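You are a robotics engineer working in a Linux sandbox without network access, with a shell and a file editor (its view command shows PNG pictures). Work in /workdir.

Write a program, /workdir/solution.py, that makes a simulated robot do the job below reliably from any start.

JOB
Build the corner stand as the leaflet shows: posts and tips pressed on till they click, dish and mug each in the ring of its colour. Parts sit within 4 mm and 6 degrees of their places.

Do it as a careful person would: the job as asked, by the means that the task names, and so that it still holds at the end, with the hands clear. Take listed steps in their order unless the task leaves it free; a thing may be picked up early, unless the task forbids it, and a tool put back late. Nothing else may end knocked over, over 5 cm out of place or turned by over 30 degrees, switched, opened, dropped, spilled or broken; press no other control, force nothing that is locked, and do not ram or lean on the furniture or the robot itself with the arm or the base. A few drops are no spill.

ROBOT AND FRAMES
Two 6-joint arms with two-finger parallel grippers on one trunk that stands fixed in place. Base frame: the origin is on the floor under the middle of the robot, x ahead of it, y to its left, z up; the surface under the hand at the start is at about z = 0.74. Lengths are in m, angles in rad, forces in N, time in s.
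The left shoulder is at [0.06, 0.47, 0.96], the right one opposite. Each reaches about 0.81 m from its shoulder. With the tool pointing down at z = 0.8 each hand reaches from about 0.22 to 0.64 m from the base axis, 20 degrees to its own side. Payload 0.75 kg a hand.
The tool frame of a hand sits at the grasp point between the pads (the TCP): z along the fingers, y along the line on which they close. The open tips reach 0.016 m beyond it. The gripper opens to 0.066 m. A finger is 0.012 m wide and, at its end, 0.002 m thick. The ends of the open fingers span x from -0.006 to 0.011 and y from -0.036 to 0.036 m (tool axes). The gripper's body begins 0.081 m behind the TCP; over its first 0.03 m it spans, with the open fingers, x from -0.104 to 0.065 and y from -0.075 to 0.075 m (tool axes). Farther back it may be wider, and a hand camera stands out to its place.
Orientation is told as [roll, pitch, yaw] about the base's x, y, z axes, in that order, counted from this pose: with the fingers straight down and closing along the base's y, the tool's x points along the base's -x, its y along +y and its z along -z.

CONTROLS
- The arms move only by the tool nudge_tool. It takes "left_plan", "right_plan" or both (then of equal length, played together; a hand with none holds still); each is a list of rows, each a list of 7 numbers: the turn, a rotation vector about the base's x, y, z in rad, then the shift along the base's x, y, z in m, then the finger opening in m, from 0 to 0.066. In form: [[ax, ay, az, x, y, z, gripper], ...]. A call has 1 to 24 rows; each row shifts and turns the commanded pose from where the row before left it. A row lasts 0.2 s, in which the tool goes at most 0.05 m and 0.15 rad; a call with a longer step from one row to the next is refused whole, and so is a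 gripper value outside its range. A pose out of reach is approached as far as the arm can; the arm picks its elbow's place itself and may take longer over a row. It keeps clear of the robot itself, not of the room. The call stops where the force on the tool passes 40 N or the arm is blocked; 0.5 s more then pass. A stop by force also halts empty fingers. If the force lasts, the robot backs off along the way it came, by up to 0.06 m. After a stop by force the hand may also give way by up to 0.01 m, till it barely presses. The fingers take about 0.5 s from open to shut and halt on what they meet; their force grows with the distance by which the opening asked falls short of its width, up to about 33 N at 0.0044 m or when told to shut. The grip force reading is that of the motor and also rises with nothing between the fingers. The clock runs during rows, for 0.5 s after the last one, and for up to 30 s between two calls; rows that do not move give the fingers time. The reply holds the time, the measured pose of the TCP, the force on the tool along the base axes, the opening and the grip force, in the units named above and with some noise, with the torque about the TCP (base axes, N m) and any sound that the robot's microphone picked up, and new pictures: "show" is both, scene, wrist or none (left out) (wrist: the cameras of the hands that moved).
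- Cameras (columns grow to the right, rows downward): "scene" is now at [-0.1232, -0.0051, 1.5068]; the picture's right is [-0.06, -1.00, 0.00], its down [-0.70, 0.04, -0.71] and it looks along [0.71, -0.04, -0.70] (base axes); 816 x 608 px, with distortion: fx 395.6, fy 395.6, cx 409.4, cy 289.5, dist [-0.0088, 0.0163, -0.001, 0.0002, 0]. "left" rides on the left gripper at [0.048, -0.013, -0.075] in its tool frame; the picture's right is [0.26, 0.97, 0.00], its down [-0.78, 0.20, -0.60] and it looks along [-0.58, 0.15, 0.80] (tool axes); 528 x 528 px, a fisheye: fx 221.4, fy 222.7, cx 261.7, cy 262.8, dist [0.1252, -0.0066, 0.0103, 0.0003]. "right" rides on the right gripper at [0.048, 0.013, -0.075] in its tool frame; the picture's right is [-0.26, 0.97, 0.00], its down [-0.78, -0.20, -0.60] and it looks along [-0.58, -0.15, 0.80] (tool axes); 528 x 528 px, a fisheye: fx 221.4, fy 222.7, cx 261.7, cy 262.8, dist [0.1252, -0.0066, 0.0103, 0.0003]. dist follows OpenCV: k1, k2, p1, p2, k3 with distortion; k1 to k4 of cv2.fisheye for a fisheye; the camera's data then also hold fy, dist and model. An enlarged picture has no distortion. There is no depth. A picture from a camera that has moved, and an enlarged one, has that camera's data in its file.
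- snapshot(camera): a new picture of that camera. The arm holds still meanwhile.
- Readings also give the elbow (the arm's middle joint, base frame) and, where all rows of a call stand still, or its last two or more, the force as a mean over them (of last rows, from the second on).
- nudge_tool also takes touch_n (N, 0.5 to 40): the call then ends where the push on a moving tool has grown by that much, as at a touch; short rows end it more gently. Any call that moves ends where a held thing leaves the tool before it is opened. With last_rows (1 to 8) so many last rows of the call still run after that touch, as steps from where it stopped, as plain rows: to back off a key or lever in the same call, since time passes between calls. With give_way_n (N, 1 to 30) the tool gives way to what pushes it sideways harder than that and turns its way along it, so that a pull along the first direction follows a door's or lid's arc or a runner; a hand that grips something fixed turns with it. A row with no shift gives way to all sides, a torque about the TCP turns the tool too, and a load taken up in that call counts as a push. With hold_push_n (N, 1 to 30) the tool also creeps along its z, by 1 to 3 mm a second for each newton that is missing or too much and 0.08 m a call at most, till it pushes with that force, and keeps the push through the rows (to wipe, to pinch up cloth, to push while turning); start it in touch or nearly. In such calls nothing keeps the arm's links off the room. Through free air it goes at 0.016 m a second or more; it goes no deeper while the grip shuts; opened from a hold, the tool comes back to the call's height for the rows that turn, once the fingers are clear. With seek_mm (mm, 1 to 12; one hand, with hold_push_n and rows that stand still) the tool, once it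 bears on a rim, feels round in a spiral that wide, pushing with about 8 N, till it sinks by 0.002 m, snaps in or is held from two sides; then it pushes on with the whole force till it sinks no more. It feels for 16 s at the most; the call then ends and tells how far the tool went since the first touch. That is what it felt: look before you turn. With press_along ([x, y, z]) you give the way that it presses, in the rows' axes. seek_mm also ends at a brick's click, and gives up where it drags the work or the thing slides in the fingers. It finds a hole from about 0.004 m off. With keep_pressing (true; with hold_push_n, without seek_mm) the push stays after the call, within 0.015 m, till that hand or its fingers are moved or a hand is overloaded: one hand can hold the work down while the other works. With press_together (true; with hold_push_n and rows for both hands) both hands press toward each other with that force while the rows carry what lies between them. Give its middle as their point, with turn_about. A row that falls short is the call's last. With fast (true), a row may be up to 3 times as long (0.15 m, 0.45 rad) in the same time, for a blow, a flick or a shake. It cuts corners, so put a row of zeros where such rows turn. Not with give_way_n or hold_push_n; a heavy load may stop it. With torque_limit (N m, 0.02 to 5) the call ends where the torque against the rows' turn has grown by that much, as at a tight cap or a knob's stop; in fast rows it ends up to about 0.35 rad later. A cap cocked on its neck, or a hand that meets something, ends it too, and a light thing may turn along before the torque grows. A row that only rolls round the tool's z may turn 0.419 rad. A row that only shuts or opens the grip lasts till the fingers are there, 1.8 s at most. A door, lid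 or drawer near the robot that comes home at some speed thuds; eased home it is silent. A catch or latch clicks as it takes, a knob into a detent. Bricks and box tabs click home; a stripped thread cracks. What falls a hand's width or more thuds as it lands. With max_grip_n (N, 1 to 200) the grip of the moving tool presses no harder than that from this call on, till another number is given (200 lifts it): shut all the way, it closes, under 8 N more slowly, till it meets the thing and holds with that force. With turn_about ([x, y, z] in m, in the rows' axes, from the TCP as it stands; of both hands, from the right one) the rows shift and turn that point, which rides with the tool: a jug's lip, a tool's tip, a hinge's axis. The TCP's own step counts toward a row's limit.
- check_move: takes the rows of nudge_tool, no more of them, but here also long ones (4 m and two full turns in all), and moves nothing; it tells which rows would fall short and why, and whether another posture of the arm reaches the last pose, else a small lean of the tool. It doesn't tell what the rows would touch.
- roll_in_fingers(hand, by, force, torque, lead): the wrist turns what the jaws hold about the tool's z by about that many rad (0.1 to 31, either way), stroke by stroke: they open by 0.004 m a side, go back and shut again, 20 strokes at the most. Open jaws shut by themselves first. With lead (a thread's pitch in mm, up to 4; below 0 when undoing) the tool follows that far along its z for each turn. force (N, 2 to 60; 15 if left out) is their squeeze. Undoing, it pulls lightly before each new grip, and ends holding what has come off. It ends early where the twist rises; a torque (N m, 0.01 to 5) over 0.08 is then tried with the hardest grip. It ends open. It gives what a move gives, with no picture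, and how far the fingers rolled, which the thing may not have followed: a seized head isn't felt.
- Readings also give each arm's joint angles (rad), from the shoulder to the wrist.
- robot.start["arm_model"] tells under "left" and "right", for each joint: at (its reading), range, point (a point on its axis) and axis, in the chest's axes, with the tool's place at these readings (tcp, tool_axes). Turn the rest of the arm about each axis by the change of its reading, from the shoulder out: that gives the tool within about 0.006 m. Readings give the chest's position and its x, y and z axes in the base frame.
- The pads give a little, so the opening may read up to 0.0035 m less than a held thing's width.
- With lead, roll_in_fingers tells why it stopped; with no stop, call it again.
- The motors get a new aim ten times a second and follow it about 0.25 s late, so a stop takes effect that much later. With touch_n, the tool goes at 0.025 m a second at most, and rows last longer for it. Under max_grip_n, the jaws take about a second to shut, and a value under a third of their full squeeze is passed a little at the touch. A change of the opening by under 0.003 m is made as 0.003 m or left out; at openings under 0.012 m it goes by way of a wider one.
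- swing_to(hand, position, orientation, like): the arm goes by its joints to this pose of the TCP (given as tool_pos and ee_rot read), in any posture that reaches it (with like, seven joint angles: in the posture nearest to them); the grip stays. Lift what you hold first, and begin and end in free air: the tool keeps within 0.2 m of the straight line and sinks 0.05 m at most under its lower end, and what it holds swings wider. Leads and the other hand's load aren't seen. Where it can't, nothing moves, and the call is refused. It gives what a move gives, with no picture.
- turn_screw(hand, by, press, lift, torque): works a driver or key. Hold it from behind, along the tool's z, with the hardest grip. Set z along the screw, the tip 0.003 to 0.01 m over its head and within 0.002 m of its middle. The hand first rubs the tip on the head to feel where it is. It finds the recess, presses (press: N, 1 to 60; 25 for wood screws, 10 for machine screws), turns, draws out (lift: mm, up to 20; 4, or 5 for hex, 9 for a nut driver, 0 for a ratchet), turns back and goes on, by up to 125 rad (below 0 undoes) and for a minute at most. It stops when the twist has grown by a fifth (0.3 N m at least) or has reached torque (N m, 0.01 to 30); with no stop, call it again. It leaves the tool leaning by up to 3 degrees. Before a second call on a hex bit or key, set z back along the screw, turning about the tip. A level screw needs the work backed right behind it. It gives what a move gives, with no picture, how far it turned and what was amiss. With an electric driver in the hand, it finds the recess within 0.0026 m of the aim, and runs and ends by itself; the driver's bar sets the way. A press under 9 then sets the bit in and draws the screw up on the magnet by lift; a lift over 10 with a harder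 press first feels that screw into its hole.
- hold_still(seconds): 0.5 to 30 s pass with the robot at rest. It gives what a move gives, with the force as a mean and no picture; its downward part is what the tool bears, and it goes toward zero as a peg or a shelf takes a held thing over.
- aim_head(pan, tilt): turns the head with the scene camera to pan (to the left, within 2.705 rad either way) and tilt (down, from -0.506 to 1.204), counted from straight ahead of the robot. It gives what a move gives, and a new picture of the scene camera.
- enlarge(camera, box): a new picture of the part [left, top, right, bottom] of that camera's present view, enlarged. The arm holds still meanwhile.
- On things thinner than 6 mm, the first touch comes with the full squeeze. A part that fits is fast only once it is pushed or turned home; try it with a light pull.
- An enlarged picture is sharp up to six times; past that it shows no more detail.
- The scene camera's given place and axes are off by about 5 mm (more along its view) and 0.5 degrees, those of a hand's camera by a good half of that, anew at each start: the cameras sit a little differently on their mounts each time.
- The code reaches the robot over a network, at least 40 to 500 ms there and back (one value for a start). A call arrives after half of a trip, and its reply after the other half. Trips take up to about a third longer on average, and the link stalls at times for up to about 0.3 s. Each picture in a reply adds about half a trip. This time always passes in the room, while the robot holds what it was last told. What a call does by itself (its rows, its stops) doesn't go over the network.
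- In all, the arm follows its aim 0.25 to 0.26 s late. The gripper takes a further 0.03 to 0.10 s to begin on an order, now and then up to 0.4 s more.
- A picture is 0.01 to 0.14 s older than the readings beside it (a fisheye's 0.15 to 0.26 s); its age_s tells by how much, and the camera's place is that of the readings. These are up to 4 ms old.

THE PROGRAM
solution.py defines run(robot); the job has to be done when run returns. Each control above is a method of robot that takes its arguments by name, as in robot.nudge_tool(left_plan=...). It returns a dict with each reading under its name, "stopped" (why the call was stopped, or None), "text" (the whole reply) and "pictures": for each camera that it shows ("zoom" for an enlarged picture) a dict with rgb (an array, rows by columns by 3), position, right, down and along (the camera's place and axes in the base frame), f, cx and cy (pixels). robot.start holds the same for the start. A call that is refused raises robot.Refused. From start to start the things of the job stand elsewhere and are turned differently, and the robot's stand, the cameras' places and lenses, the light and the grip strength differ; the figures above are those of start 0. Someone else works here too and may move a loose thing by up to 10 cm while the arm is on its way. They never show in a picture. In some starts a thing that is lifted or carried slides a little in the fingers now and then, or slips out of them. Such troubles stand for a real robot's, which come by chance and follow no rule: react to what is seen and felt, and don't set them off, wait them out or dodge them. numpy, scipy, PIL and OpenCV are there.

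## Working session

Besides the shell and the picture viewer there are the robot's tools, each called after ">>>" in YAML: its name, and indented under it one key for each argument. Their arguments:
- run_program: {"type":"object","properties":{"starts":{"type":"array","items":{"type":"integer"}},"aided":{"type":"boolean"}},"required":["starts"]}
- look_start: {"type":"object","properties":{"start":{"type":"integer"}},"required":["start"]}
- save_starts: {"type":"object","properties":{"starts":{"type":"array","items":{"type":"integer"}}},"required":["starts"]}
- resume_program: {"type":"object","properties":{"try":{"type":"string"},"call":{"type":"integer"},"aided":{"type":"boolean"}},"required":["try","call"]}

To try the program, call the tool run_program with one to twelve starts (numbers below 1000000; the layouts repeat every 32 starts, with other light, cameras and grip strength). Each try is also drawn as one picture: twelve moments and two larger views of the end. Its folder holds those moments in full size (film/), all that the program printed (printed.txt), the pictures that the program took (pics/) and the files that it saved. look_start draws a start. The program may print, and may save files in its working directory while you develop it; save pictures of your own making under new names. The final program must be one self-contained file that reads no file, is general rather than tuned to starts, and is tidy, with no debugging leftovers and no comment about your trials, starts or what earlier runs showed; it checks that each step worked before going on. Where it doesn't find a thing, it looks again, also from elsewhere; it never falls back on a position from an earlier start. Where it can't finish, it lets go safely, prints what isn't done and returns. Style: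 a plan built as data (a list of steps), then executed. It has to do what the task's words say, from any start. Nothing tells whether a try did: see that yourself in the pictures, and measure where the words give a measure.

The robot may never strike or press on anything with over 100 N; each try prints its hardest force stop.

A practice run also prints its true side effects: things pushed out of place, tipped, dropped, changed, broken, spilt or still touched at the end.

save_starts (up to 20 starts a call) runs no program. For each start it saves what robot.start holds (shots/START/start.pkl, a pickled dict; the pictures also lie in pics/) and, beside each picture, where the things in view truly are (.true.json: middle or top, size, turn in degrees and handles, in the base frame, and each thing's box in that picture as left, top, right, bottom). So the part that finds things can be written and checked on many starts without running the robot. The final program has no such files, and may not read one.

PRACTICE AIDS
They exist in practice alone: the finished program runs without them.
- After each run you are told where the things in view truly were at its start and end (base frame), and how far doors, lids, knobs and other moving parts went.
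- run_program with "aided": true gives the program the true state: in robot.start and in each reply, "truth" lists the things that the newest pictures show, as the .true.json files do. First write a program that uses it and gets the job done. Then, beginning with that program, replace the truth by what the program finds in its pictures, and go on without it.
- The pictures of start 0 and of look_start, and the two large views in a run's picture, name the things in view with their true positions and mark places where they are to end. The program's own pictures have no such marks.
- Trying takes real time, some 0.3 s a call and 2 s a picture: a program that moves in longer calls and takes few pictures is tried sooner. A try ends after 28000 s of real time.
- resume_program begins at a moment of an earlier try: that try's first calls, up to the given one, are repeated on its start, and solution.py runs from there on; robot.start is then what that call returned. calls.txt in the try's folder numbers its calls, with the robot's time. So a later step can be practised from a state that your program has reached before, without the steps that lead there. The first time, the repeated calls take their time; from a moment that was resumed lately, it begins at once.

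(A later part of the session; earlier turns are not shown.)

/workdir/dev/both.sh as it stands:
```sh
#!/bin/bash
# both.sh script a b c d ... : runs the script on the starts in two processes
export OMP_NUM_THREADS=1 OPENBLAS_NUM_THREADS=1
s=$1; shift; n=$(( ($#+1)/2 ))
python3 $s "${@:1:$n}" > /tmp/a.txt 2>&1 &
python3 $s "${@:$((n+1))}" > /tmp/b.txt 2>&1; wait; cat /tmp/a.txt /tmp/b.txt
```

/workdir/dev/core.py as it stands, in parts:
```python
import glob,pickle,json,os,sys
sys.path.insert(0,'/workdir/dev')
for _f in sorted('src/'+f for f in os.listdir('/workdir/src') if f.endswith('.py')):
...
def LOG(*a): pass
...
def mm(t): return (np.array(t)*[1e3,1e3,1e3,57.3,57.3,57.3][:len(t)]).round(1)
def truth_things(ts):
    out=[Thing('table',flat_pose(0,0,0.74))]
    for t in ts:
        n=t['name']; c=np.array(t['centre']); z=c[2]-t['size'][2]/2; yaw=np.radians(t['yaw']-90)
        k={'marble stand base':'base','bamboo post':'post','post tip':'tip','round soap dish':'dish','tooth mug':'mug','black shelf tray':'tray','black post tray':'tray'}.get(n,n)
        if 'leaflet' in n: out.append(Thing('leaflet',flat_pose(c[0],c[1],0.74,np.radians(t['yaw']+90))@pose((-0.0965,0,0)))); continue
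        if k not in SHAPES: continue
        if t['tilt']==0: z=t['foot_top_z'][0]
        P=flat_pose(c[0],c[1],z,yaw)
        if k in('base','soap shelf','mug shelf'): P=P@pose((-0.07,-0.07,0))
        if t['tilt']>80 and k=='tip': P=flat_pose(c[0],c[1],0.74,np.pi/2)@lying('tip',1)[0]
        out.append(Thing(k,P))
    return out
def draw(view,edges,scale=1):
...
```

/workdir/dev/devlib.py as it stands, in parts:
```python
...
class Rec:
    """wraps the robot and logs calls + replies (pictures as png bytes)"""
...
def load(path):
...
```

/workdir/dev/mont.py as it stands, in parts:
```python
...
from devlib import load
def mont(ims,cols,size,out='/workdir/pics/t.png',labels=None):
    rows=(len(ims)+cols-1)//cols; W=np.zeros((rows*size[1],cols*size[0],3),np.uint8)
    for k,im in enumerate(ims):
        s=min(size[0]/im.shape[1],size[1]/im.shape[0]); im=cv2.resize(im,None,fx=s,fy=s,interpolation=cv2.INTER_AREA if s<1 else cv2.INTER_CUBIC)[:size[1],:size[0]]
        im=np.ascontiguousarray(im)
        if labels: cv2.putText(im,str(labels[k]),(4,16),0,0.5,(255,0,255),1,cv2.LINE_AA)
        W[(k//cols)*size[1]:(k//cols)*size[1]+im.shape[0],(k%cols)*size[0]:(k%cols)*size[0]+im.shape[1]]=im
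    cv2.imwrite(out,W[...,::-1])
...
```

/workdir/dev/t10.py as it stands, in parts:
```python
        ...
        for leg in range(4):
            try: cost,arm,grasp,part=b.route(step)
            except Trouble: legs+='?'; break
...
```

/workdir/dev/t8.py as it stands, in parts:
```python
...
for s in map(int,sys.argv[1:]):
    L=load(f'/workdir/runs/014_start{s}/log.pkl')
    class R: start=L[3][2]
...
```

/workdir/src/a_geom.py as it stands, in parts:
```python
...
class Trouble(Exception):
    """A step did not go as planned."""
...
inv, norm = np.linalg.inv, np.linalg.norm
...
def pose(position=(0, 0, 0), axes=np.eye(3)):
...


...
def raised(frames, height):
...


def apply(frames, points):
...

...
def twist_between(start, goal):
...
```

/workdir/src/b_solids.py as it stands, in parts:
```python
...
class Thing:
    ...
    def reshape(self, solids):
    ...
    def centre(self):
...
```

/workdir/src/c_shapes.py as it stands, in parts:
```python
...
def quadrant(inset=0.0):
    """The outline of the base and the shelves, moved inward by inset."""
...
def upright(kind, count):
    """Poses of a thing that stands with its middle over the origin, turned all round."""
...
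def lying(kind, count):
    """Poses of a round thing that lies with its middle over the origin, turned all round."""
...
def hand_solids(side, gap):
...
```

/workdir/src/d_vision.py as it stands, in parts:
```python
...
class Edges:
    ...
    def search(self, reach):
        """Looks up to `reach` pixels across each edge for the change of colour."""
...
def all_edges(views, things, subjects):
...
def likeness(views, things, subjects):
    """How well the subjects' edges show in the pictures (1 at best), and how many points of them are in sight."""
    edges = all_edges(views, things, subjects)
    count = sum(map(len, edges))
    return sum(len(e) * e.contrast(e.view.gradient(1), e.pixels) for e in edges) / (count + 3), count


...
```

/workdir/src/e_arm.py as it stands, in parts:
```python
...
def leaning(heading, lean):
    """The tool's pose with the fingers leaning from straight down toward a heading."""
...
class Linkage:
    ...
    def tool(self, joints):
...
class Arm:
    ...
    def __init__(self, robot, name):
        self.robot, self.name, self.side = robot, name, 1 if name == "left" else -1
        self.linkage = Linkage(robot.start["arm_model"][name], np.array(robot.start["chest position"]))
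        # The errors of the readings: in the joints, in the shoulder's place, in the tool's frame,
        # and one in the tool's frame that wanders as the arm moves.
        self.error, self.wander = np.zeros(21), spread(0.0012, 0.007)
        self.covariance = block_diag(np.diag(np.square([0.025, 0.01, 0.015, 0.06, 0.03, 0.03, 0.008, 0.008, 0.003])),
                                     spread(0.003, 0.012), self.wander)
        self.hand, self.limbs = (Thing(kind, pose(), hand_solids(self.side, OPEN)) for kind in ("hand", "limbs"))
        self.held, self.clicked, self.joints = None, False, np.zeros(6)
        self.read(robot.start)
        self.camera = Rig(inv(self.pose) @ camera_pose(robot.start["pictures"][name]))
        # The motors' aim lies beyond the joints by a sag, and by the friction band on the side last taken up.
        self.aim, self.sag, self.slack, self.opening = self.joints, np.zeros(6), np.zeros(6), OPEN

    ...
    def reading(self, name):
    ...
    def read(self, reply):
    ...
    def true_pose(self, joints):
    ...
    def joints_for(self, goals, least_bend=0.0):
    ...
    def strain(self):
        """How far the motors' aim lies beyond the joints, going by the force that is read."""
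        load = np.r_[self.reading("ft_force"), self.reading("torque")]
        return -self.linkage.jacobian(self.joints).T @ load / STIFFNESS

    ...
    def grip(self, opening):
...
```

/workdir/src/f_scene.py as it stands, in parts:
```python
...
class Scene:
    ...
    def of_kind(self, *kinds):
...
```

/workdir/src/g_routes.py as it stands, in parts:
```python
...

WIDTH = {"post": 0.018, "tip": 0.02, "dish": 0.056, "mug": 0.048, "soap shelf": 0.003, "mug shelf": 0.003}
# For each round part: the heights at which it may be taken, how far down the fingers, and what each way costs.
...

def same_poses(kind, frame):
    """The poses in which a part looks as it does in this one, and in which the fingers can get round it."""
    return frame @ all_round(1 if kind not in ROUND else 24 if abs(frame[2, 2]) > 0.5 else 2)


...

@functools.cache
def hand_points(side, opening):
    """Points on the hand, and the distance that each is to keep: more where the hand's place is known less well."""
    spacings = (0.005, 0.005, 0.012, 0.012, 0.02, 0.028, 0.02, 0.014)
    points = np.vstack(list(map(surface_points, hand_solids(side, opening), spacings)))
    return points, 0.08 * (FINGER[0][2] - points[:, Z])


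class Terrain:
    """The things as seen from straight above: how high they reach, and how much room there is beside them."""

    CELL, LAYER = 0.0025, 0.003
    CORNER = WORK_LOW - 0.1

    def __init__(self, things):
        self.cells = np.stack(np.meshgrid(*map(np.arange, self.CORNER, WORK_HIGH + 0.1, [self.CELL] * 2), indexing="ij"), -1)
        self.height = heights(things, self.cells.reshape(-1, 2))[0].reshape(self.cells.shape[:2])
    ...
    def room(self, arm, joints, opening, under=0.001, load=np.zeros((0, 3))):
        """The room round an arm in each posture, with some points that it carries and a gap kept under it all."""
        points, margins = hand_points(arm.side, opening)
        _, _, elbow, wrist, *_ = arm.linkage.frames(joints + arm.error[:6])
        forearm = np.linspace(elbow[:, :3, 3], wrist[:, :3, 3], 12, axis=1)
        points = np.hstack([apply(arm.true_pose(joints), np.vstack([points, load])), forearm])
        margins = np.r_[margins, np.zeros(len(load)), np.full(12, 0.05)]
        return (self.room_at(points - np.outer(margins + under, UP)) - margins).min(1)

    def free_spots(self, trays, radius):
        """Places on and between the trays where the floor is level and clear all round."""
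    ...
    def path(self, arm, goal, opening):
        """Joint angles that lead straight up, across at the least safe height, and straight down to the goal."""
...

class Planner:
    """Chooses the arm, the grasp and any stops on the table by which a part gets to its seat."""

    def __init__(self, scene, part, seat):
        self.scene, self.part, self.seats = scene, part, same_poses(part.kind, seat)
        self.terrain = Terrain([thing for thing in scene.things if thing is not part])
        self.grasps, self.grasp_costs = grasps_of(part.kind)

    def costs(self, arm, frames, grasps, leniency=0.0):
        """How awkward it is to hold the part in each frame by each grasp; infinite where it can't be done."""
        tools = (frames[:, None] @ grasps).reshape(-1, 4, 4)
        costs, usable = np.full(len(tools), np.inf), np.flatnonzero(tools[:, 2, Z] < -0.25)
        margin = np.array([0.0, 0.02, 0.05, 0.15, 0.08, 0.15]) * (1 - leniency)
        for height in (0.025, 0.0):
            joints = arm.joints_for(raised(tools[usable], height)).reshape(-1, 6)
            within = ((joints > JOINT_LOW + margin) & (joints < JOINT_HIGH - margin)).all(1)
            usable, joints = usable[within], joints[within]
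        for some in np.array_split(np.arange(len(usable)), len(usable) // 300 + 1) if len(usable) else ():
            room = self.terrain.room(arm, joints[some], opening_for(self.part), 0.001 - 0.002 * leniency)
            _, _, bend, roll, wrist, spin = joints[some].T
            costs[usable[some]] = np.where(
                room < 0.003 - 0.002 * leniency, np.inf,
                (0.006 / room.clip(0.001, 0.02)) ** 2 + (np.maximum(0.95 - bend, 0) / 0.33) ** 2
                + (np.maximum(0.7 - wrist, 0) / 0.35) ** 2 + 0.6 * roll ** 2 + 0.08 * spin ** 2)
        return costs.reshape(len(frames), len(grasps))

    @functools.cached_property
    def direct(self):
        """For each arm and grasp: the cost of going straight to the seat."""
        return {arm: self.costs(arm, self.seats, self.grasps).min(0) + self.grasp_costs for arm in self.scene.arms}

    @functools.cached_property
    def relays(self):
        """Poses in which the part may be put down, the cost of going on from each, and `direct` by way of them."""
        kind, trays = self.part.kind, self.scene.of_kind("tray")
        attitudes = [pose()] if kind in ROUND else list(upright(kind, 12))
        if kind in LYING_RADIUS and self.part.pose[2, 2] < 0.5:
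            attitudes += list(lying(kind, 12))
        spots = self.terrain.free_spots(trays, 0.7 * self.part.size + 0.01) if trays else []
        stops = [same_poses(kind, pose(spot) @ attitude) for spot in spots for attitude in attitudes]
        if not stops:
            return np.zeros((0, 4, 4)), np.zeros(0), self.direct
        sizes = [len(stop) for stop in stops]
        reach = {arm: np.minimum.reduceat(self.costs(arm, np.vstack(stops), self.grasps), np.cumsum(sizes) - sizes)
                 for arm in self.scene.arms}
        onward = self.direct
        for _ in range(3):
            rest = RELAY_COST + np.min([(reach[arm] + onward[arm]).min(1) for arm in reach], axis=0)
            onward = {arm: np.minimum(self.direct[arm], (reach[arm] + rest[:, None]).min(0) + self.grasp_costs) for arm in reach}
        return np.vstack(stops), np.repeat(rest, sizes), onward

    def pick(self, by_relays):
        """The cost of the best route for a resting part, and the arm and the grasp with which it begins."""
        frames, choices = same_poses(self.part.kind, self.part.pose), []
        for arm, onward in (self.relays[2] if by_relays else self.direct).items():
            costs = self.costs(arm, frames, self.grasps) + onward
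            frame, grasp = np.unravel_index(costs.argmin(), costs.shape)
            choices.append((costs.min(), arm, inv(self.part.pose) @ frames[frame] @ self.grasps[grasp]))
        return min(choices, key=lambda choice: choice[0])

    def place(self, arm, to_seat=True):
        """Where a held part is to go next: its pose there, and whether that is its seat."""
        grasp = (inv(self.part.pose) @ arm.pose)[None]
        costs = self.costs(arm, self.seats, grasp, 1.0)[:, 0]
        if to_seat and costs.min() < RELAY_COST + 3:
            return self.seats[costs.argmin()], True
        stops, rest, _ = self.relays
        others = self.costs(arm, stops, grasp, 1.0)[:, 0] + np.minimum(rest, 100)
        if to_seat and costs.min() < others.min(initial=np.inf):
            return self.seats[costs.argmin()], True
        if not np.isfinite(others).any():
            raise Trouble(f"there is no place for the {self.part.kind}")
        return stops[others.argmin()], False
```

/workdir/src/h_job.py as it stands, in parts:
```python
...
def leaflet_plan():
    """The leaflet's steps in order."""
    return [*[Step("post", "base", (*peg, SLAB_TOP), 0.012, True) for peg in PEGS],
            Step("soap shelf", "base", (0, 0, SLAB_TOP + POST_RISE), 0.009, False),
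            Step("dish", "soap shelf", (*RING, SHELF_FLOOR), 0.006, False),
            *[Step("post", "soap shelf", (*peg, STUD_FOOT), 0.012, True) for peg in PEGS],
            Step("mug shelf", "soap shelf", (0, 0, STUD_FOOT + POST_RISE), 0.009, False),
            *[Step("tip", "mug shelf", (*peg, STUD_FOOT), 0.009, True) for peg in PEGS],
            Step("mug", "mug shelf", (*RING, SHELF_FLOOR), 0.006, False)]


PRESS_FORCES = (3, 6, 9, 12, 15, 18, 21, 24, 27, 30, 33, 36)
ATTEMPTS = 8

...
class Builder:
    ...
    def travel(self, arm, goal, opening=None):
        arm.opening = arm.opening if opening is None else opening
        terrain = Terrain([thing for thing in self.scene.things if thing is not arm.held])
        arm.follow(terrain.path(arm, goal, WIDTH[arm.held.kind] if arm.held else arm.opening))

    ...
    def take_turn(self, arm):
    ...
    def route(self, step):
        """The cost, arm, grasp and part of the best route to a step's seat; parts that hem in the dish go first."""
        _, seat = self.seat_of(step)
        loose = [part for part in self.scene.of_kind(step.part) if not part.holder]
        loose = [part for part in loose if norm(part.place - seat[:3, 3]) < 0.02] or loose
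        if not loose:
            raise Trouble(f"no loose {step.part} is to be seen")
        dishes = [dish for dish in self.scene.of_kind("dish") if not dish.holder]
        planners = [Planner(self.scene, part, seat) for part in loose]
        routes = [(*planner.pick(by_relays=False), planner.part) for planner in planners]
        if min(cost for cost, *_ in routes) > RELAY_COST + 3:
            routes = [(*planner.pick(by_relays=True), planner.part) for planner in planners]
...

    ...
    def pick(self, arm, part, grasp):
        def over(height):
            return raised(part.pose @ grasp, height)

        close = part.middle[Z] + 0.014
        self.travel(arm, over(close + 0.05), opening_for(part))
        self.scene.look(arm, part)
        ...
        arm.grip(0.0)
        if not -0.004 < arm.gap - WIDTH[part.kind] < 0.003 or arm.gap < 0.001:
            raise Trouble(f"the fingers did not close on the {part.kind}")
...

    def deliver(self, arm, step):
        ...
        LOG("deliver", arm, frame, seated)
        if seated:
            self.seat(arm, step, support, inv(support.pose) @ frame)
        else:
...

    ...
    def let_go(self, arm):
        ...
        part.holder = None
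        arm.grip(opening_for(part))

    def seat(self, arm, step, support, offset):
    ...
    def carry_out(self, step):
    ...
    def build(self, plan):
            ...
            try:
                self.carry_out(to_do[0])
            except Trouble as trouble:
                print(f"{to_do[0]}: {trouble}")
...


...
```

```bash
cd /workdir; python3 - <<'EOF'
p='src/g_routes.py'; s=open(p).read()
i=s.index('WIDTH = {'); j=s.index('def same_poses(')
s=s[:i]+'''WALL = 0.003
# The ways to hold each round part: the width between the fingers, how far off the axis and how high they hold it,
# how far beyond the TCP, and what that costs.
HOLDS = {"post": [(0.018, 0, 0.068, 0.002, 0.0), (0.018, 0, 0.068, 0.011, 0.5)],
         "tip": [(0.02, 0, 0.0145, 0.009, 0.0), (0.02, 0, 0.012, 0.011, 0.5)],
         "dish": [(0.056, 0, 0.016, 0.009, 0.5), (WALL, 0.0265, 0.016, 0.009, 0.0), (WALL, -0.0265, 0.016, 0.009, 0.0)],
         "mug": [(0.048, 0, 0.052, 0.002, 0.0), (0.048, 0, 0.06, 0.011, 0.8)]}
RELAY_COST = 5.0


class Grasp(NamedTuple):
    tool: np.ndarray    # the tool's pose in the part's frame
    width: np.ndarray   # of the part between the fingers
    cost: np.ndarray


def opening_for(width):
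    return np.minimum(width + 0.02, OPEN)


def grasps_of(kind):
    """All the grasps of a part: a round one is held by its sides or its wall, a shelf by its wall."""
    def fingers_at(point, heading, leans, depth, width, costs):
        return pose(point) @ leaning(heading, leans) @ pose((-0.003, 0, -depth)), np.full(len(leans), width), costs

    families = []
    for width, aside, height, depth, cost in HOLDS.get(kind, ()):
        leans = np.arange(-3.1, 3.15, 0.1) if kind in ("post", "tip") else np.arange(-0.3, 1.0 if aside else 1.5, 0.05)
        families.append(fingers_at((0, aside, height), 0, leans, depth, width, cost + np.minimum((leans - 0.35) ** 2, 1.5)))
    if kind not in HOLDS:
        leans, wall = np.arange(-0.3, 0.75, 0.1), quadrant(WALL / 2)
        for start, end, share in ((0, 1, 0.42), (0, 1, 0.54), (-1, 0, 0.58), (-1, 0, 0.46), (4, 5, 0.5), (9, 10, 0.5)):
            along = wall[end] - wall[start]
            families += [fingers_at((*wall[start] + share * along, 0.022), np.arctan2(y, x), leans, 0.009, WALL, (leans - 0.2) ** 2)
                         for x, y in (along, -along)]
    return Grasp(*map(np.concatenate, zip(*families)))


'''+s[j:]
i=s.index('@functools.cache\ndef hand_points'); j=s.index('class Terrain')
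s=s[:i]+'''@functools.cache
def hand_points(side):
    """Points on the shut hand, how they move as it opens, and the distance that each is to keep."""
    parts = list(map(surface_points, hand_solids(side, 0), (0.005, 0.005, 0.012, 0.012, 0.02, 0.028, 0.02, 0.014)))
    points = np.vstack(parts)
    parting = np.repeat([-0.5, 0.5, -0.5, 0.5, 0, 0, 0, 0], list(map(len, parts)))
    return points, np.outer(parting, (0, 1, 0)), 0.08 * (FINGER[0][2] - points[:, Z])


'''+s[j:]
s=s.replace('''        points, margins = hand_points(arm.side, opening)
''','''        points, parting, margins = hand_points(arm.side)
''').replace('''        points = np.hstack([apply(arm.true_pose(joints), np.vstack([points, load])), forearm])
''','''        tools = arm.true_pose(joints)
        points = np.hstack([apply(tools, points + np.multiply.outer(opening, parting)), apply(tools, load), forearm])
''')
i=s.index('class Planner')
s=s[:i]+'''class Planner:
    """Chooses the arm, the grasp and any stops on the table by which a part gets to its seat."""

    def __init__(self, scene, part, seat, leniency=0.0):
        self.scene, self.part, self.seats, self.leniency = scene, part, same_poses(part.kind, seat), leniency
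        self.terrain = Terrain([thing for thing in scene.things if thing is not part])
        self.grasps = grasps_of(part.kind)

    def costs(self, arm, frames, grasps, leniency):
        """How awkward it is to hold the part in each frame by each grasp; infinite where it can't be done."""
        tools, openings = (frames[:, None] @ grasps.tool).reshape(-1, 4, 4), np.tile(opening_for(grasps.width), len(frames))
        costs, usable = np.full(len(tools), np.inf), np.flatnonzero(tools[:, 2, Z] < -0.25)
        margin = np.array([0.0, 0.02, 0.05, 0.15, 0.08, 0.15]) * (1 - leniency)
        for height in (0.025, 0.0):
            joints = arm.joints_for(raised(tools[usable], height)).reshape(-1, 6)
            within = ((joints > JOINT_LOW + margin) & (joints < JOINT_HIGH - margin)).all(1)
            usable, joints = usable[within], joints[within]
        for some in np.array_split(np.arange(len(usable)), len(usable) // 300 + 1) if len(usable) else ():
            room = self.terrain.room(arm, joints[some], openings[usable[some]], 0.001 - 0.002 * leniency)
            _, _, bend, roll, wrist, spin = joints[some].T
            costs[usable[some]] = np.where(
                room < 0.003 - 0.002 * leniency, np.inf,
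                (0.006 / room.clip(0.001, 0.02)) ** 2 + (np.maximum(0.95 - bend, 0) / 0.33) ** 2
                + (np.maximum(0.7 - wrist, 0) / 0.35) ** 2 + 0.6 * roll ** 2 + 0.08 * spin ** 2)
        return costs.reshape(len(frames), -1)

    @functools.cached_property
    def direct(self):
        """For each arm and grasp: the cost of going straight to the seat."""
        return {arm: self.costs(arm, self.seats, self.grasps, self.leniency).min(0) + self.grasps.cost
                for arm in self.scene.arms}

    @functools.cached_property
    def relays(self):
        """Poses in which the part may be put down, the cost of going on from each, and `direct` by way of them."""
        kind, trays = self.part.kind, self.scene.of_kind("tray")
        attitudes = [pose()] if kind in ROUND else list(upright(kind, 12))
        if kind in LYING_RADIUS and self.part.pose[2, 2] < 0.5:
            attitudes += list(lying(kind, 12))
        spots = self.terrain.free_spots(trays, 0.7 * self.part.size + 0.01) if trays else []
        stops = [same_poses(kind, pose(spot) @ attitude) for spot in spots for attitude in attitudes]
        if not stops:
            return np.zeros((0, 4, 4)), np.zeros(0), self.direct
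        sizes = [len(stop) for stop in stops]
        reach = {arm: np.minimum.reduceat(self.costs(arm, np.vstack(stops), self.grasps, self.leniency), np.cumsum(sizes) - sizes)
                 for arm in self.scene.arms}
        onward = self.direct
        for _ in range(3):
            rest = RELAY_COST + np.min([(reach[arm] + onward[arm]).min(1) for arm in reach], axis=0)
            onward = {arm: np.minimum(self.direct[arm], (reach[arm] + rest[:, None]).min(0) + self.grasps.cost) for arm in reach}
        return np.vstack(stops), np.repeat(rest, sizes), onward

    def pick(self, by_relays):
        """The best route for a resting part, as far as its first grasp."""
        frames, routes = same_poses(self.part.kind, self.part.pose), []
        for arm, onward in (self.relays[2] if by_relays else self.direct).items():
            costs = self.costs(arm, frames, self.grasps, self.leniency) + onward
            frame, grasp = np.unravel_index(costs.argmin(), costs.shape)
            routes.append(Route(costs.min(), self.part, arm, frames[frame] @ self.grasps.tool[grasp], self.grasps.width[grasp]))
        return min(routes, key=lambda route: route.cost)

    def place(self, arm, to_seat=True):
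        """Where a held part is to go next: its pose there, and whether that is its seat."""
        grasp = Grasp((inv(self.part.pose) @ arm.pose)[None], np.array([arm.gap]), 0.0)
        costs = self.costs(arm, self.seats, grasp, 1.0)[:, 0]
        if to_seat and costs.min() < RELAY_COST + 3:
            return self.seats[costs.argmin()], True
        stops, rest, _ = self.relays
        others = self.costs(arm, stops, grasp, 1.0)[:, 0] + np.minimum(rest, 100)
        if to_seat and costs.min() < others.min(initial=np.inf):
            return self.seats[costs.argmin()], True
        if not np.isfinite(others).any():
            raise Trouble(f"there is no place for the {self.part.kind}")
        return stops[others.argmin()], False
'''
s=s.replace('''def opening_for(width):''','''class Route(NamedTuple):
    cost: float
    part: Thing
    arm: Arm
    tool: np.ndarray    # the tool's pose as it takes the part
    width: float


def opening_for(width):''')
open(p,'w').write(s)

p='src/h_job.py'; s=open(p).read()
i=s.index('        planners = [Planner('); j=s.index('        close = part.middle')
s=s[:i]+'''        for leniency in (0.0, 0.8):
            planners = [Planner(self.scene, part, seat, leniency) for part in loose]
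            routes = [planner.pick(by_relays=False) for planner in planners]
            if min(route.cost for route in routes) > RELAY_COST + 3:
                routes = [planner.pick(by_relays=True) for planner in planners]
            best = min(routes, key=lambda route: route.cost + sum(25 * norm(route.part.place - dish.place) for dish in dishes))
            if np.isfinite(best.cost):
                return best
        raise Trouble(f"no arm can take a {step.part} to its seat")

    def fetch(self, step):
        route = self.route(step)
        LOG("route", step, route)
        self.take_turn(route.arm)
        self.pick(route)
        return route.arm

    def pick(self, route):
        arm, part = route.arm, route.part
        grasp = inv(part.pose) @ route.tool

        def over(height):
            return raised(part.pose @ grasp, height)

'''+s[j:]
s=s.replace('"""The cost, arm, grasp and part of the best route to a step\'s seat;','"""The best route to a step\'s seat;')
s=s.replace("over(close + 0.05), opening_for(part))","over(close + 0.05), opening_for(route.width))")
s=s.replace("arm.gap - WIDTH[part.kind] <","arm.gap - route.width <")
s=s.replace("WIDTH[arm.held.kind] if arm.held else arm.opening","arm.gap if arm.held else arm.opening")
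s=s.replace("arm.grip(opening_for(part))","arm.grip(opening_for(arm.gap))")
open(p,'w').write(s)
p='dev/t10.py'; s=open(p).read()
i=s.index("            try: cost,arm"); j=s.index("            if seated")
s=s[:i]+'''            try: cost,part,arm,tool,w=b.route(step)
            except Trouble as t:
                legs+='FAIL' if 'no arm' in str(t) else '?'
                for p in [p for p in sc.of_kind(step.part) if not p.holder][:1]: p.pose=seat; p.holder=support
                break
            pl=Planner(sc,part,seat); grasp=inv(part.pose)@tool
            arm.hand.pose=tool; arm.gap=w; frame,seated=pl.place(arm)
            legs+='%s%.1f/%.0f'%(arm.name[0].upper() if w>0.004 else arm.name[0],np.arccos(-grasp[2,2]),cost); part.pose=frame
'''+s[j:]
open(p,'w').write(s)
EOF
time dev/both.sh dev/t10.py 3 5 6 15 16 17 24 27 30 31 26 12
```

```text
3 y0.20 L0.4/1 L0.3/0 L0.7/2 l0.0/0 l0.7/2 L0.5/0 L0.6/1 L0.8/3 l0.1/0 L0.2/0 L0.5/0 R0.6/7>L0.1/0 R0.9/10>L0.4/0
5 y0.14 L0.7/2 L0.5/0 L0.9/3 l0.1/0 r0.8/2 L0.6/1 R0.8/2 R0.9/3 l0.1/0 L0.2/0 R0.9/3 R0.6/7>L0.1/0 R1.0/3
6 y0.18 L0.4/1 L0.3/0 L0.7/2 l0.1/0 l0.7/3 L0.5/0 L0.6/1 L0.9/4 l0.1/0 L0.3/0 L0.4/0 L0.6/1 L0.9/4
15 y0.01 R0.9/4 R0.7/2 R0.5/1 l0.2/2 r0.6/1 R1.0/3 R0.8/2 R0.6/1 l0.5/1 L0.5/1 R0.9/2 R0.7/1 R0.8/1
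16 y0.08 L0.7/2 R0.7/2 R0.8/4 l0.0/1 r0.7/2 L0.9/4 R0.8/1 R0.9/3 l0.3/0 L0.5/1 R0.8/2 R0.8/8>L0.3/0 R0.9/3
17 y0.08 L0.7/2 R0.6/1 R0.9/4 l0.0/0 r0.4/7>l0.2/0 L0.9/4 R0.7/1 R1.0/3 l0.2/0 L0.5/1 R0.8/1 R0.5/7>L0.3/0 R0.9/2
24 y0.10 L0.5/1 L0.7/2 R0.7/3 l0.0/0 r0.8/3 L0.7/2 R0.9/2 R0.9/2 l0.2/0 L0.4/0 L0.7/1 L0.6/2 R1.0/3
27 y0.12 L0.7/2 L0.5/0 L0.6/1 l0.1/0 r0.3/7>l0.1/0 L0.8/2 R0.9/2 R0.9/2 l0.1/0 L0.4/0 L0.6/1 R0.9/3 R1.0/3
30 y0.15 L0.6/1 L0.7/2 L0.8/2 l0.0/0 FAIL L0.9/4 R1.0/3 R0.3/5>L0.3/0 l0.2/0 L0.4/0 R0.6/7>L0.5/0 R2.2/10>L1.0/2 R1.2/6
31 y0.07 R0.8/3 R0.4/0 R0.7/2 l0.1/0 r0.6/1 L0.6/1 R0.4/1 R0.8/2 l0.1/0 L0.5/1 L0.6/1 R2.4/18>R0.9/1 R0.8/1
26 y0.08 L0.7/2 R0.6/2 R0.9/3 l0.0/0 r0.8/2 L0.9/4 R0.7/1 R1.0/3 l0.3/0 L0.5/1 R0.8/1 R0.6/7>L0.1/0 R0.9/4
12 y0.09 L0.8/3 R0.7/2 R0.7/1 l0.1/0 r0.7/2 L0.6/1 R0.8/2 R0.8/1 l0.1/0 L0.4/0 L0.6/1 R0.8/2 R0.9/2
real	2m16.012s
user	3m49.446s
sys	0m2.423s
```

```bash
cd /workdir; cat > dev/runner.py <<'EOF'
import sys,time,io,traceback; sys.path.insert(0,'/workdir/dev')
import core
from core import *
class P(pickle.Pickler):
    def persistent_id(s,o): return 'robot' if isinstance(o,Rec) else None
def run(robot):
    cv2.setNumThreads(1)
    cfg=json.load(open('/workdir/dev/cfg.json')); rec=Rec(robot); out=open('dev.log','w'); t0=time.time(); S=dict(n=0,truth=[],base=0)
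    def say(*a): print('%3d %4.0f'%(rec.n+S['base'],time.time()-t0),*a,file=out,flush=True)
    put=rec._put
    def _put(name,kw,r):
        if r.get('truth') and r.get('pictures'): S['truth']=r['truth']
        if r.get('heard'): say('   heard',r['heard'])
        if r.get('stopped'): say('   STOPPED',r['stopped'])
        put(name,kw,r)
    rec._put=_put
    NAMES={'marble stand base':'base','bamboo post':'post','post tip':'tip','round soap dish':'dish','tooth mug':'mug'}
    def err(t):
        if t is None: return None
        c=[(np.array(u['centre']),u) for u in S['truth'] if NAMES.get(u['name'],u['name'])==t.kind]
        if not c: return None
        mid=apply(t.pose,{'base':(.07,.07,.016),'soap shelf':(.07,.07,.0145),'mug shelf':(.07,.07,.013),'dish':(0,0,.0115),'mug':(0,0,.037)}.get(t.kind,t.middle))
        p,u=min(c,key=lambda a:norm(a[0]-mid)); return mid-p,u
    def LOG(tag,*a):
        if tag=='camera': say(tag,a[0],mm(a[1]),'q%.2f'%a[2][0])
        elif tag=='found':
            if a[1]>0.25 and not a[3]: e=err(a[2]); say(tag,a[0],'%.2f'%a[1],a[2].centre.round(3),'axis',a[2].pose[:3,2].round(1),mm(e[0]) if e else '')
        elif tag=='recheck':
            if a[1]<0.45: say(tag,a[0].kind,'q%.2f share%.2f'%a[1:])
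        elif tag=='look':
            sc,arm,part,views,subjects,starts,q=a; S['n']+=1; E=all_edges(views,sc.bodies,subjects)
            for e in E: e.search(3)
            ims=[draw(v,E) for v in views]; ims=[cv2.resize(im,(int(im.shape[1]*528/im.shape[0]),528)) for im in ims]
            cv2.imwrite('dbg%03d_%s.jpg'%(S['n'],part.kind.replace(' ','') if part else 'x'),np.hstack(ims)[...,::-1],[1,92])
            e=err(part); eb=err((sc.of_kind('base') or [None])[0])
            rel=''
            if part and part.in_hand: rel=' inhand '+str(mm(twist_between(inv(starts[arm.hand])@starts[part],inv(arm.pose)@part.pose)))
            elif part: rel=' part '+str(mm(twist_between(starts[part],part.pose)[:3]))
            say('  look#%d'%S['n'],'q',np.round(q,2),'hand',mm(twist_between(starts[arm.hand],arm.pose)),rel,*(['err',mm(e[0]-eb[0]),'tilt',e[1]['tilt']] if e and eb else []))
        elif tag=='route':
            r=a[1]; g=inv(r.part.pose)@r.tool; say('ROUTE',a[0],r.arm.name,'cost %.1f lean %.2f w%.0f'%(r.cost,np.arccos(-g[2,2]),r.width*1e3),r.part.place.round(3),r.arm.joints_for(r.tool).round(2))
        elif tag=='grasp': arm,part,g=a; say('  grasp miss',mm(twist_between(part.pose@g,arm.pose)))
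        elif tag=='deliver': arm,f,seated=a; say(' deliver','seat' if seated else 'stop',f[:3,3].round(3),'gap %.1f'%(arm.gap*1e3),arm.joints_for(f@inv(arm.held.pose)@arm.pose).round(2))
        elif tag in('hover','down'): arm,part,seat=a; say('  '+tag,mm(twist_between(seat,part.pose)),'F',arm.reading('ft_force'))
        elif tag=='press': arm,f,st=a; say('  press',f,mm(twist_between(st,arm.pose)),'F',arm.reading('ft_force'))
        elif tag=='state':
            b=a[0]
            with open('state%03d.pk'%(rec.n+S['base']),'wb') as f: P(f).dump((b,robot.start if 'arm_model' in robot.start else rec.start))
            if cfg.get('steps') and len(b.placed)>=cfg['steps']: raise SystemExit
        else: say(tag,*a)
    core.LOG=LOG; core.print=lambda *a:(say('PRINT',*a),print(*a))
    try:
        if 'arm_model' in robot.start: core.run(rec)
        else:
            u=pickle.Unpickler(open(glob.glob('/workdir/runs/%s*/state%03d.pk'%tuple(cfg['resume']))[0],'rb')); u.persistent_load=lambda p:rec
            b,rec.start=u.load(); S['base']=cfg['resume'][1]; b.prepare=lambda:None; b.build(leaflet_plan())
    except SystemExit: pass
    except Exception:
        say(traceback.format_exc()); print('CRASH',traceback.format_exc()[-300:])
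    say('end')
EOF
cat > solution.py <<'EOF'
import sys
sys.path.insert(0, '/workdir/dev')
import runner


def run(robot):
    runner.run(robot)
EOF
echo '{"steps":5}' > dev/cfg.json
python3 - <<'EOF'
p='/workdir/src/h_job.py'; s=open(p).read()
s=s.replace('''            try:
                self.carry_out(to_do[0])''','''            LOG("state", self)
            try:
                self.carry_out(to_do[0])''').replace("ATTEMPTS = 8","ATTEMPTS = 3")
open(p,'w').write(s)
EOF
cat > dev/show.py <<'EOF'
import sys,glob,cv2,numpy as np
d=sorted(glob.glob('/workdir/runs/'+sys.argv[1]+'*'))[0]; W=1584; rows=[[]]
sc=float(sys.argv[2])
for i in sys.argv[3:]:
    f=glob.glob(f'{d}/dbg{int(i):03d}_*')[0]; im=cv2.imread(f); im=cv2.resize(im,None,fx=sc,fy=sc,interpolation=cv2.INTER_AREA)
    cv2.putText(im,f.split('/')[-1][3:-4],(4,16),0,0.5,(255,0,255),1,cv2.LINE_AA)
    if sum(r.shape[1] for r in rows[-1])+im.shape[1]>W and rows[-1]: rows.append([])
    rows[-1].append(im)
rows=[np.hstack(r) for r in rows]; W=max(r.shape[1] for r in rows)
cv2.imwrite('/workdir/pics/t.png',np.vstack([np.pad(r,((0,0),(0,W-r.shape[1]),(0,0))) for r in rows]))
EOF
```

```text
(no output)
```

>>> run_program:
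  starts: [0]
  aided: true

```text
start 0: the program ran to its end; ended at 353 s after 231 calls; force stops 0; side effects: none; picture: runs/015_start0/film.png
truly, at the start (base frame, m): marble stand base middle [0.444, -0.011, 0.756], turned -78.0 degrees; soap shelf middle [0.342, 0.22, 0.759], turned -90.0 degrees; mug shelf middle [0.512, 0.22, 0.758], turned -90.0 degrees; round soap dish middle [0.545, -0.211, 0.757], turned -87.0 degrees; tooth mug middle [0.668, -0.289, 0.777], turned -143.0 degrees; bamboo post middle [0.462, -0.203, 0.792], turned -87.0 degrees; bamboo post middle [0.465, -0.258, 0.792], turned -87.0 degrees; bamboo post middle [0.467, -0.313, 0.792], turned -87.0 degrees; bamboo post middle [0.397, -0.206, 0.792], turned -87.0 degrees; bamboo post middle [0.4, -0.261, 0.792], turned -87.0 degrees; bamboo post middle [0.403, -0.316, 0.792], turned -87.0 degrees; post tip middle [0.283, -0.27, 0.756], turned -163.0 degrees; post tip middle [0.359, -0.204, 0.756], turned 147.0 degrees; post tip middle [0.364, -0.324, 0.756], turned 146.0 degrees; black shelf tray middle [0.427, 0.22, 0.745], turned -90.0 degrees; black post tray middle [0.43, -0.26, 0.747], turned -87.0 degrees
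truly, at the end (base frame, m): marble stand base middle [0.443, -0.011, 0.756], turned -78.0 degrees; soap shelf middle [0.444, -0.011, 0.86], turned -78.0 degrees; mug shelf middle [0.512, 0.22, 0.758], turned -90.0 degrees; round soap dish middle [0.449, -0.003, 0.871], turned -85.0 degrees; tooth mug middle [0.668, -0.289, 0.777], turned -143.0 degrees; bamboo post middle [0.486, 0.055, 0.807], turned 27.0 degrees; bamboo post middle [0.509, -0.052, 0.807], turned -130.0 degrees; bamboo post middle [0.38, 0.032, 0.807], turned -21.0 degrees; bamboo post middle [0.397, -0.207, 0.792], turned -87.0 degrees; bamboo post middle [0.399, -0.262, 0.792], turned -87.0 degrees; bamboo post middle [0.402, -0.316, 0.792], turned -87.0 degrees; post tip middle [0.283, -0.271, 0.756], turned -164.0 degrees; post tip middle [0.358, -0.205, 0.756], turned 147.0 degrees; post tip middle [0.364, -0.324, 0.756], turned 146.0 degrees; corner stand leaflet middle [0.745, 0.005, 0.873], turned -85.0 degrees; black post tray middle [0.429, -0.26, 0.747], turned -87.0 degrees
```

```bash
cd /workdir; cut -c1-210 runs/015_start0/dev.log
```

```text
  5   13 camera left [ 0.8  0.4 -3.1 -0.1  0.   0.1] q0.94
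  6   14 camera right [ 0.8 -1.8 -0.1  0.1 -0.  -0.1] q0.93
 10   24 found tray 0.89 [0.425 0.214 0.745] axis [0. 0. 1.] 
 10   24 found tray 0.78 [ 0.424 -0.265  0.745] axis [-0.  0.  1.] 
 10   24 found tray 0.28 [0.731 0.042 0.745] axis [-0. -0.  1.] 
 10   26 found leaflet 0.84 [ 0.715 -0.004  0.874] axis [ 0. -0.  1.] 
 10   26 found leaflet 0.43 [0.292 0.317 0.874] axis [-0.  0.  1.] 
 10   26 found leaflet 0.41 [ 0.297 -0.366  0.874] axis [ 0. -0.  1.] 
 10   26 found leaflet 0.40 [0.293 0.156 0.874] axis [0. 0. 1.] 
 10   26 found leaflet 0.40 [0.294 0.05  0.874] axis [-0.  0.  1.] 
 10   26 found leaflet 0.35 [ 0.295 -0.176  0.874] axis [-0.  0.  1.] 
 10   42 found soap shelf 0.98 [0.336 0.21  0.759] axis [ 0. -0.  1.] [-6.5 -9.5  0.5]
 10   42 found mug shelf 0.97 [0.504 0.211 0.758] axis [-0. -0.  1.] [-7.5 -9.1 -0.2]
 10   42 found base 0.92 [ 0.438 -0.02   0.757] axis [0. 0. 1.] [-5.5 -8.7  0. ]
 10   45 found post 0.72 [ 0.461 -0.211  0.792] axis [0. 0. 1.] [-1.  -8.2 -0.1]
 10   45 found post 0.71 [ 0.396 -0.215  0.792] axis [-0. -0.  1.] [-1.2 -8.7 -0.1]
 10   45 found post 0.71 [ 0.399 -0.27   0.792] axis [0. 0. 1.] [-0.7 -9.  -0.1]
 10   45 found post 0.69 [ 0.403 -0.325  0.792] axis [-0.  0.  1.] [-0.3 -8.9 -0.1]
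 10   45 found post 0.69 [ 0.464 -0.267  0.792] axis [-0.  0.  1.] [-0.5 -8.7 -0. ]
 10   45 found post 0.64 [ 0.468 -0.322  0.792] axis [ 0. -0.  1.] [ 0.7 -9.2 -0. ]
 10   46 found mug 0.66 [ 0.669 -0.298  0.778] axis [ 0. -0.  1.] [ 1.4 -8.9  0.1]
 10   47 found dish 0.85 [ 0.543 -0.219  0.757] axis [ 0. -0.  1.] [-1.8 -7.8 -0.5]
 14   76 found tip 0.92 [ 0.363 -0.333  0.756] axis [ 0. -0.  1.] [-0.7 -9.4  0. ]
 14   76 found tip 0.90 [ 0.282 -0.279  0.756] axis [-0. -0.  1.] [-1.5 -9.4 -0.1]
 14   76 found tip 0.89 [ 0.357 -0.213  0.756] axis [-0.  0.  1.] [-2.1 -8.9  0. ]
 18   83   look#1 q [0.92 1.  ] hand [ -6.8 -10.3  -2.3  -2.4  -0.2   0.3] 
 21   87   look#2 q [0.9 1. ] hand [ 6.2  0.5  0.7 -0.1  0.4 -0.4] 
 27  100   look#3 q [0.77 1.  ] hand [-0.6 -7.  -1.3  1.1 -0.8 -0.9] 
 30  105   look#4 q [0.84 1.  ] hand [-4.5  0.6  0.1 -0.1 -0.1 -0.1] 
 30  108 ROUTE post on the base right cost 1.4 lean 0.70 w18 [ 0.461 -0.211  0.745] [ 0.81 -0.49  0.95 -0.59  1.54  2.25]
 33  115   look#5 q [0.73 0.63] hand [ 0.4 -2.7  0.1  0.2  0.1  0.2]  part [-0.2 -0.2  0. ] err [ 0.6 -0.2 -0. ] tilt 0
 36  118   look#6 q [0.75 0.69] hand [ 0.2 -0.3 -0.1 -0.1  0.  -0. ]  part [-0.2 -0.2  0.1] err [ 0.4 -0.4  0. ] tilt 0
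 38  122   grasp miss [-0.9 -0.3 -0.7  0.1  0.1  0. ]
 40  126  deliver seat [0.485 0.047 0.76 ] gap 16.4 [ 0.92 -0.46  0.84 -0.25  0.53  0.34]
 44  136   look#7 q [0.86 0.64] hand [ 0.6  0.5  0.1 -0.4 -0.3 -0.1]  inhand [-0.   1.7  2.5 -1.5  0.3  1.1] err [ 1.3  3.1 -1.6] tilt 2
 49  143   look#8 q [0.91 0.65] hand [-0.7  0.1  0.2 -0.1  0.  -0.3]  inhand [ 0.3 -0.6 -0.1  0.2  0.9 -0.9] err [ 0.9  2.8 -1.3] tilt 0
 54  150   look#9 q [0.91 0.68] hand [-0.4  0.1 -0.   0.  -0.1 -0.2]  inhand [ 0.1  0.  -0.1 -0.5  0.4 -0.5] err [ 1.7  2.4 -1. ] tilt 1
 57  155   hover [-0.2  0.3 14.5  0.1  0.1  0. ] F [ 0.6  0.7 -0.8]
 59  159   down [-0.4  0.4 -0.4 -0.1 -0.   0.3] F [-0.1 -0.5  5.5]
 62  162   look#10 q [0.93 0.68] hand [-0.1  0.  -0.2 -0.1  0.1 -0.1]  inhand [-1.2 -0.1  1.5  0.2  0.2  0.1] err [ 3.1  4.  -1.9] tilt 3
 62  162   down [ 0.7  1.3 -0.9 -0.3  0.3  0. ] F [-1.  -0.9  5.6]
 63  165   press 3 [-0.2 -0.4 -0.1  0.   0.2 -0.3] F [1.4 2.  6.7]
 64  166    heard snap
 64  166   press 6 [-0.3 -0.9 -0.6  0.   0.7 -0.6] F [2.1 2.5 8.8]
 70  173   look#11 q [0.9  0.72] hand [ 0.2  0.1  0.4 -0.   0.1 -0.1]  part [-0.1 -0.1  0.3] err [0.3 1.4 0.3] tilt 0
 70  173   down [ 0.1  0.1  0.3 -1.   0.3  0.9] F [ 0.1  0.8 -2.5]
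 70  175 ROUTE post on the base right cost 0.6 lean 0.40 w18 [ 0.463 -0.267  0.745] [ 0.32 -0.84  1.52  0.52  0.88 -1.66]
 73  182   look#12 q [0.77 0.65] hand [ 1.4  0.5  0.1  0.1 -0.   0. ]  part [0.4 0.1 0. ] err [1.3 0.5 0.1] tilt 0
 76  185   look#13 q [0.78 0.71] hand [-0.2  0.  -0.6 -0.  -0.  -0.2]  part [-0.3 -0.1  0. ] err [1.2 1.  0.1] tilt 0
 80  190   grasp miss [-0.8 -0.2 -1.9  0.2 -0.1 -0.1]
 82  193  deliver seat [ 0.508 -0.061  0.76 ] gap 16.4 [ 0.75 -0.56  0.93 -0.01  0.82 -0.01]
 85  201   look#14 q [0.81 0.57] hand [ 0.9  0.3  0.8 -0.1  0.2 -0.1]  inhand [-1.5 -0.9  3.3  0.7 -1.3 -0.2] err [ 1.5  1.2 -0.5] tilt 1
 90  208   look#15 q [0.88 0.62] hand [-0.8 -0.3  0.3  0.1 -0.2 -0. ]  inhand [ 0.7 -0.3 -0.8  0.4  0.3  0. ] err [ 0.2  0.2 -0.2] tilt 0
 95  214   look#16 q [0.87 0.64] hand [-0.2 -0.2 -0.3  0.  -0.1 -0.1]  inhand [-0.  -0.  -0.8  0.6  0.5  0.8] err [-0.3 -0.2  0.6] tilt 1
 98  219   hover [ 0.7  0.2 16.9 -0.   0.1  0.2] F [-2.  -2.3 -0.1]
100  222   down [ 0.7  0.2  1.1  0.1 -0.1  0.1] F [2.3 1.8 8.1]
103  226   look#17 q [0.86 0.64] hand [ 0.2  0.   0.   0.1  0.1 -0. ]  inhand [-0.9  0.5  0.2 -0.4 -0.8 -0.1] err [ 0.2 -0.1  0.4] tilt 1
103  226   down [ 0.2  0.1  1.4  0.8 -0.   0.3] F [-0.1 -1.   7.6]
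104  228    heard snap
104  228   press 3 [-0.5 -0.2 -0.9 -0.2  0.   0. ] F [2.8 3.3 6.6]
110  235   look#18 q [0.87 0.74] hand [-0.   0.1  0.6  0.1 -0.   0.1]  part [-0.2 -1.   0.3] err [ 0.7 -0.2  0.3] tilt 0
110  235   down [ 0.5  0.2  0.3  0.1 -0.3  0.3] F [ 2.2  1.9 -1.5]
110  237 ROUTE post on the base right cost 0.4 lean 0.30 w18 [ 0.466 -0.321  0.745] [ 0.45 -0.96  1.71 -0.34  0.64  0.95]
113  242   look#19 q [0.81 0.7 ] hand [-0.2  0.1 -1.1  0.1 -0.  -0.1]  part [ 0.4 -0.1 -0. ] err [ 2.5 -0.3  0.1] tilt 0
116  245   look#20 q [0.82 0.75] hand [ 0.1 -0.1 -0.3 -0.1  0.1 -0. ]  part [0.  0.1 0. ] err [ 2.5 -0.2  0.2] tilt 0
120  250   grasp miss [-0.3 -0.8 -0.8 -0.1  0.2 -0. ]
122  254  deliver seat [0.378 0.025 0.76 ] gap 16.4 [ 1.   -0.56  0.9  -0.02  0.95  0.01]
125  261   look#21 q [0.78 0.56] hand [ 0.5  1.2 -0.6  0.1 -0.1 -0.3]  inhand [-1.  -0.4  4.4  0.6  0.9  0.5] err [ 0.2  3.2 -2.1] tilt 1
130  268   look#22 q [0.88 0.64] hand [-0.5 -0.1 -0.1 -0.1 -0.1 -0.1]  inhand [ 0.5  0.1 -2.7 -0.1 -2.2 -0. ] err [-0.9  0.9 -0.1] tilt 2
135  275   look#23 q [0.86 0.62] hand [-0.2  0.4 -0.3 -0.1  0.  -0. ]  inhand [ 0.1 -0.1 -0.3 -0.2 -0.  -1.2] err [-1.   0.6  0.7] tilt 0
138  280   hover [-0.1  0.6 17.   0.1 -0.  -0.3] F [-0.3  0.   0.9]
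140  283   down [-0.3 -0.2  1.6  0.4 -0.3 -0.2] F [1.9 3.  8.8]
143  287   look#24 q [0.89 0.65] hand [ 0.  -0.2 -0.  -0.  -0.  -0. ]  inhand [-1.2  0.1  0.5 -0.1 -0.8  1.1] err [-0.8  0.6  0.4] tilt 1
143  287   down [ 0.2  0.5  1.4  1.3 -0.4 -1.2] F [1.3 2.  8.6]
144  290   press 3 [-0.8 -0.6 -0.1 -0.1  0.1  0. ] F [0.6 0.5 9.2]
145  292    heard snap
145  292   press 6 [-1.1 -0.7 -1.1 -0.1 -0.1  0.1] F [ 4.3  6.4 11.8]
151  299   look#25 q [0.88 0.75] hand [-0.1  0.5  0.  -0.  -0.1  0. ]  part [-0.7 -0.8  1.1] err [-2.2  0.5  1. ] tilt 0
151  299   down [-0.3  0.3  1.1 -0.  -0.7  0.1] F [ 0.6  0.8 -1.1]
151  299 ROUTE soap shelf on the base left cost 0.8 lean 0.10 w3 [0.41  0.283 0.745] [-0.62 -1.05  2.02  0.16  0.54 -0.73]
157  315   look#26 q [0.95 0.98] hand [ 1.2  2.9 -1.1 -0.4  0.3  0. ]  part [-0.9 -0.   0.1] err [-2.7  1.7  0.9] tilt 0
160  319   look#27 q [0.92 0.95] hand [-0.1 -0.6 -2.   0.2 -0.4  0.2]  part [ 15.2 -23.    0.2] err [-2.3  1.3  1.1] tilt 0
166  325   grasp miss [ 0.1  0.4 -1.5 -0.2  0.   0.1]
168  328  deliver seat [0.495 0.064 0.845] gap 2.3 [-0.89 -0.58  0.75  0.13  1.37 -1.13]
171  337   look#28 q [0.91 0.96] hand [ 1.1  1.7  0.6 -0.5  0.5 -0.5]  inhand [ 0.1 -0.6  2.1 -0.2  0.   0.2] err [-2.6  1.6  2.1] tilt 2
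175  343   look#29 q [0.88 0.95] hand [ 0.4 -0.7  0.1  0.3 -0.  -0. ]  inhand [-0.1  0.1 -0.5 -0.2 -0.2 -0. ] err [-1.5  0.1  1.6] tilt 2
179  349   look#30 q [0.9  0.95] hand [-0.2  0.1 -0.1 -0.  -0.1 -0.1]  inhand [-0.  -0.   0.  -0.1  0.1  0. ] err [-1.1  0.2  1.7] tilt 1
181  354   hover [ 0.5 -0.1 13.  -0.2  0.1 -0.1] F [ 2.7 -3.3 -1.6]
183  358   down [ 0.2 -0.6  1.5 -0.6 -0.2 -0.2] F [ 3.  -4.8  5.4]
186  361   look#31 q [0.91 0.95] hand [-0.   0.2  0.1 -0.  -0.  -0.1]  inhand [ 0.3 -0.1  0.6  0.4  0.3 -0. ] err [-1.4  0.1  2. ] tilt 0
186  362   down [ 0.  -0.5  1.  -1.1 -0.  -0.3] F [ 3.6 -3.8  5.7]
192  370   look#32 q [0.94 0.96] hand [-0.3 -0.1 -0.3 -0.1 -0.1 -0. ]  part [ 0.  -0.2  1.7] err [-1.4  0.1  1.4] tilt 0
192  370   down [-0.  -0.2  1.7 -0.4 -0.5 -0.2] F [ 0.8  0.3 -2.3]
192  371 ROUTE dish on the soap shelf right cost 0.3 lean 0.35 w3 [ 0.544 -0.219  0.745] [ 0.4  -0.61  1.23  0.19  0.65 -0.48]
198  385   look#33 q [0.78 0.79] hand [ 0.3 -1.  -0.7  0.3 -0.2  0. ]  part [ 0.2 -0.4  0. ] err [ 1.1  0.6 -0.1] tilt 0
201  388   look#34 q [0.85 0.72] hand [ 0.3  0.  -0.7  0.2 -0.1  0. ]  part [-0.3 -0.4 -0. ] err [ 0.3  1.2 -0.1] tilt 0
206  393   grasp miss [-0.7  0.2 -0.3 -0.2  0.3  0.1]
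208  396  deliver seat [ 0.446 -0.013  0.859] gap 3.5 [ 0.85 -0.63  0.85 -0.06  1.03  0.11]
211  403   look#35 q [0.88 0.5 ] hand [ 0.   0.3 -0.3 -0.  -0.   0.1]  inhand [-0.2 -0.5 -0.1 -0.5 -1.7  0.5] err [-1.9  0.7  0.3] tilt 1
215  409   look#36 q [0.91 0.75] hand [-0.1  0.3 -0.  -0.  -0.   0. ]  inhand [-0.  -0.   0.  -0.8 -0.2 -0.2] err [-0.9  0.8  0.6] tilt 1
219  415   look#37 q [0.9  0.81] hand [-0.2 -0.1 -0.1  0.  -0.1 -0. ]  inhand [ 0.2  0.1  0.1 -0.1  0.7  0.5] err [-1.3  0.7  0.1] tilt 1
220  417   hover [ 0.4  0.   9.1 -0.6  0.5 -0.2] F [ 0.4 -0.1  0.2]
222  421   down [ 0.4  0.7  1.2 -0.9  0.6 -0.2] F [-1.3 -0.7  3.4]
225  425   look#38 q [0.91 0.75] hand [ 0.   0.   0.1  0.   0.1 -0. ]  inhand [-0.4  0.2 -0.5 -0.4 -0.2  0.9] err [-0.8  0.5  1.1] tilt 1
225  425   down [ 0.4  1.   1.8 -0.3  0.6 -1. ] F [-1.2 -2.   3.7]
231  434   look#39 q [0.91 0.75] hand [ 0.2 -0.  -0.1 -0.1  0.   0.1]  part [0.4 1.3 1.3] err [-1.1  0.8  0.6] tilt 0
231  434   down [ 0.   1.3  1.4 -0.2  0.3 -2.2] F [ 0.5  0.6 -1.7]
231  434 end
```

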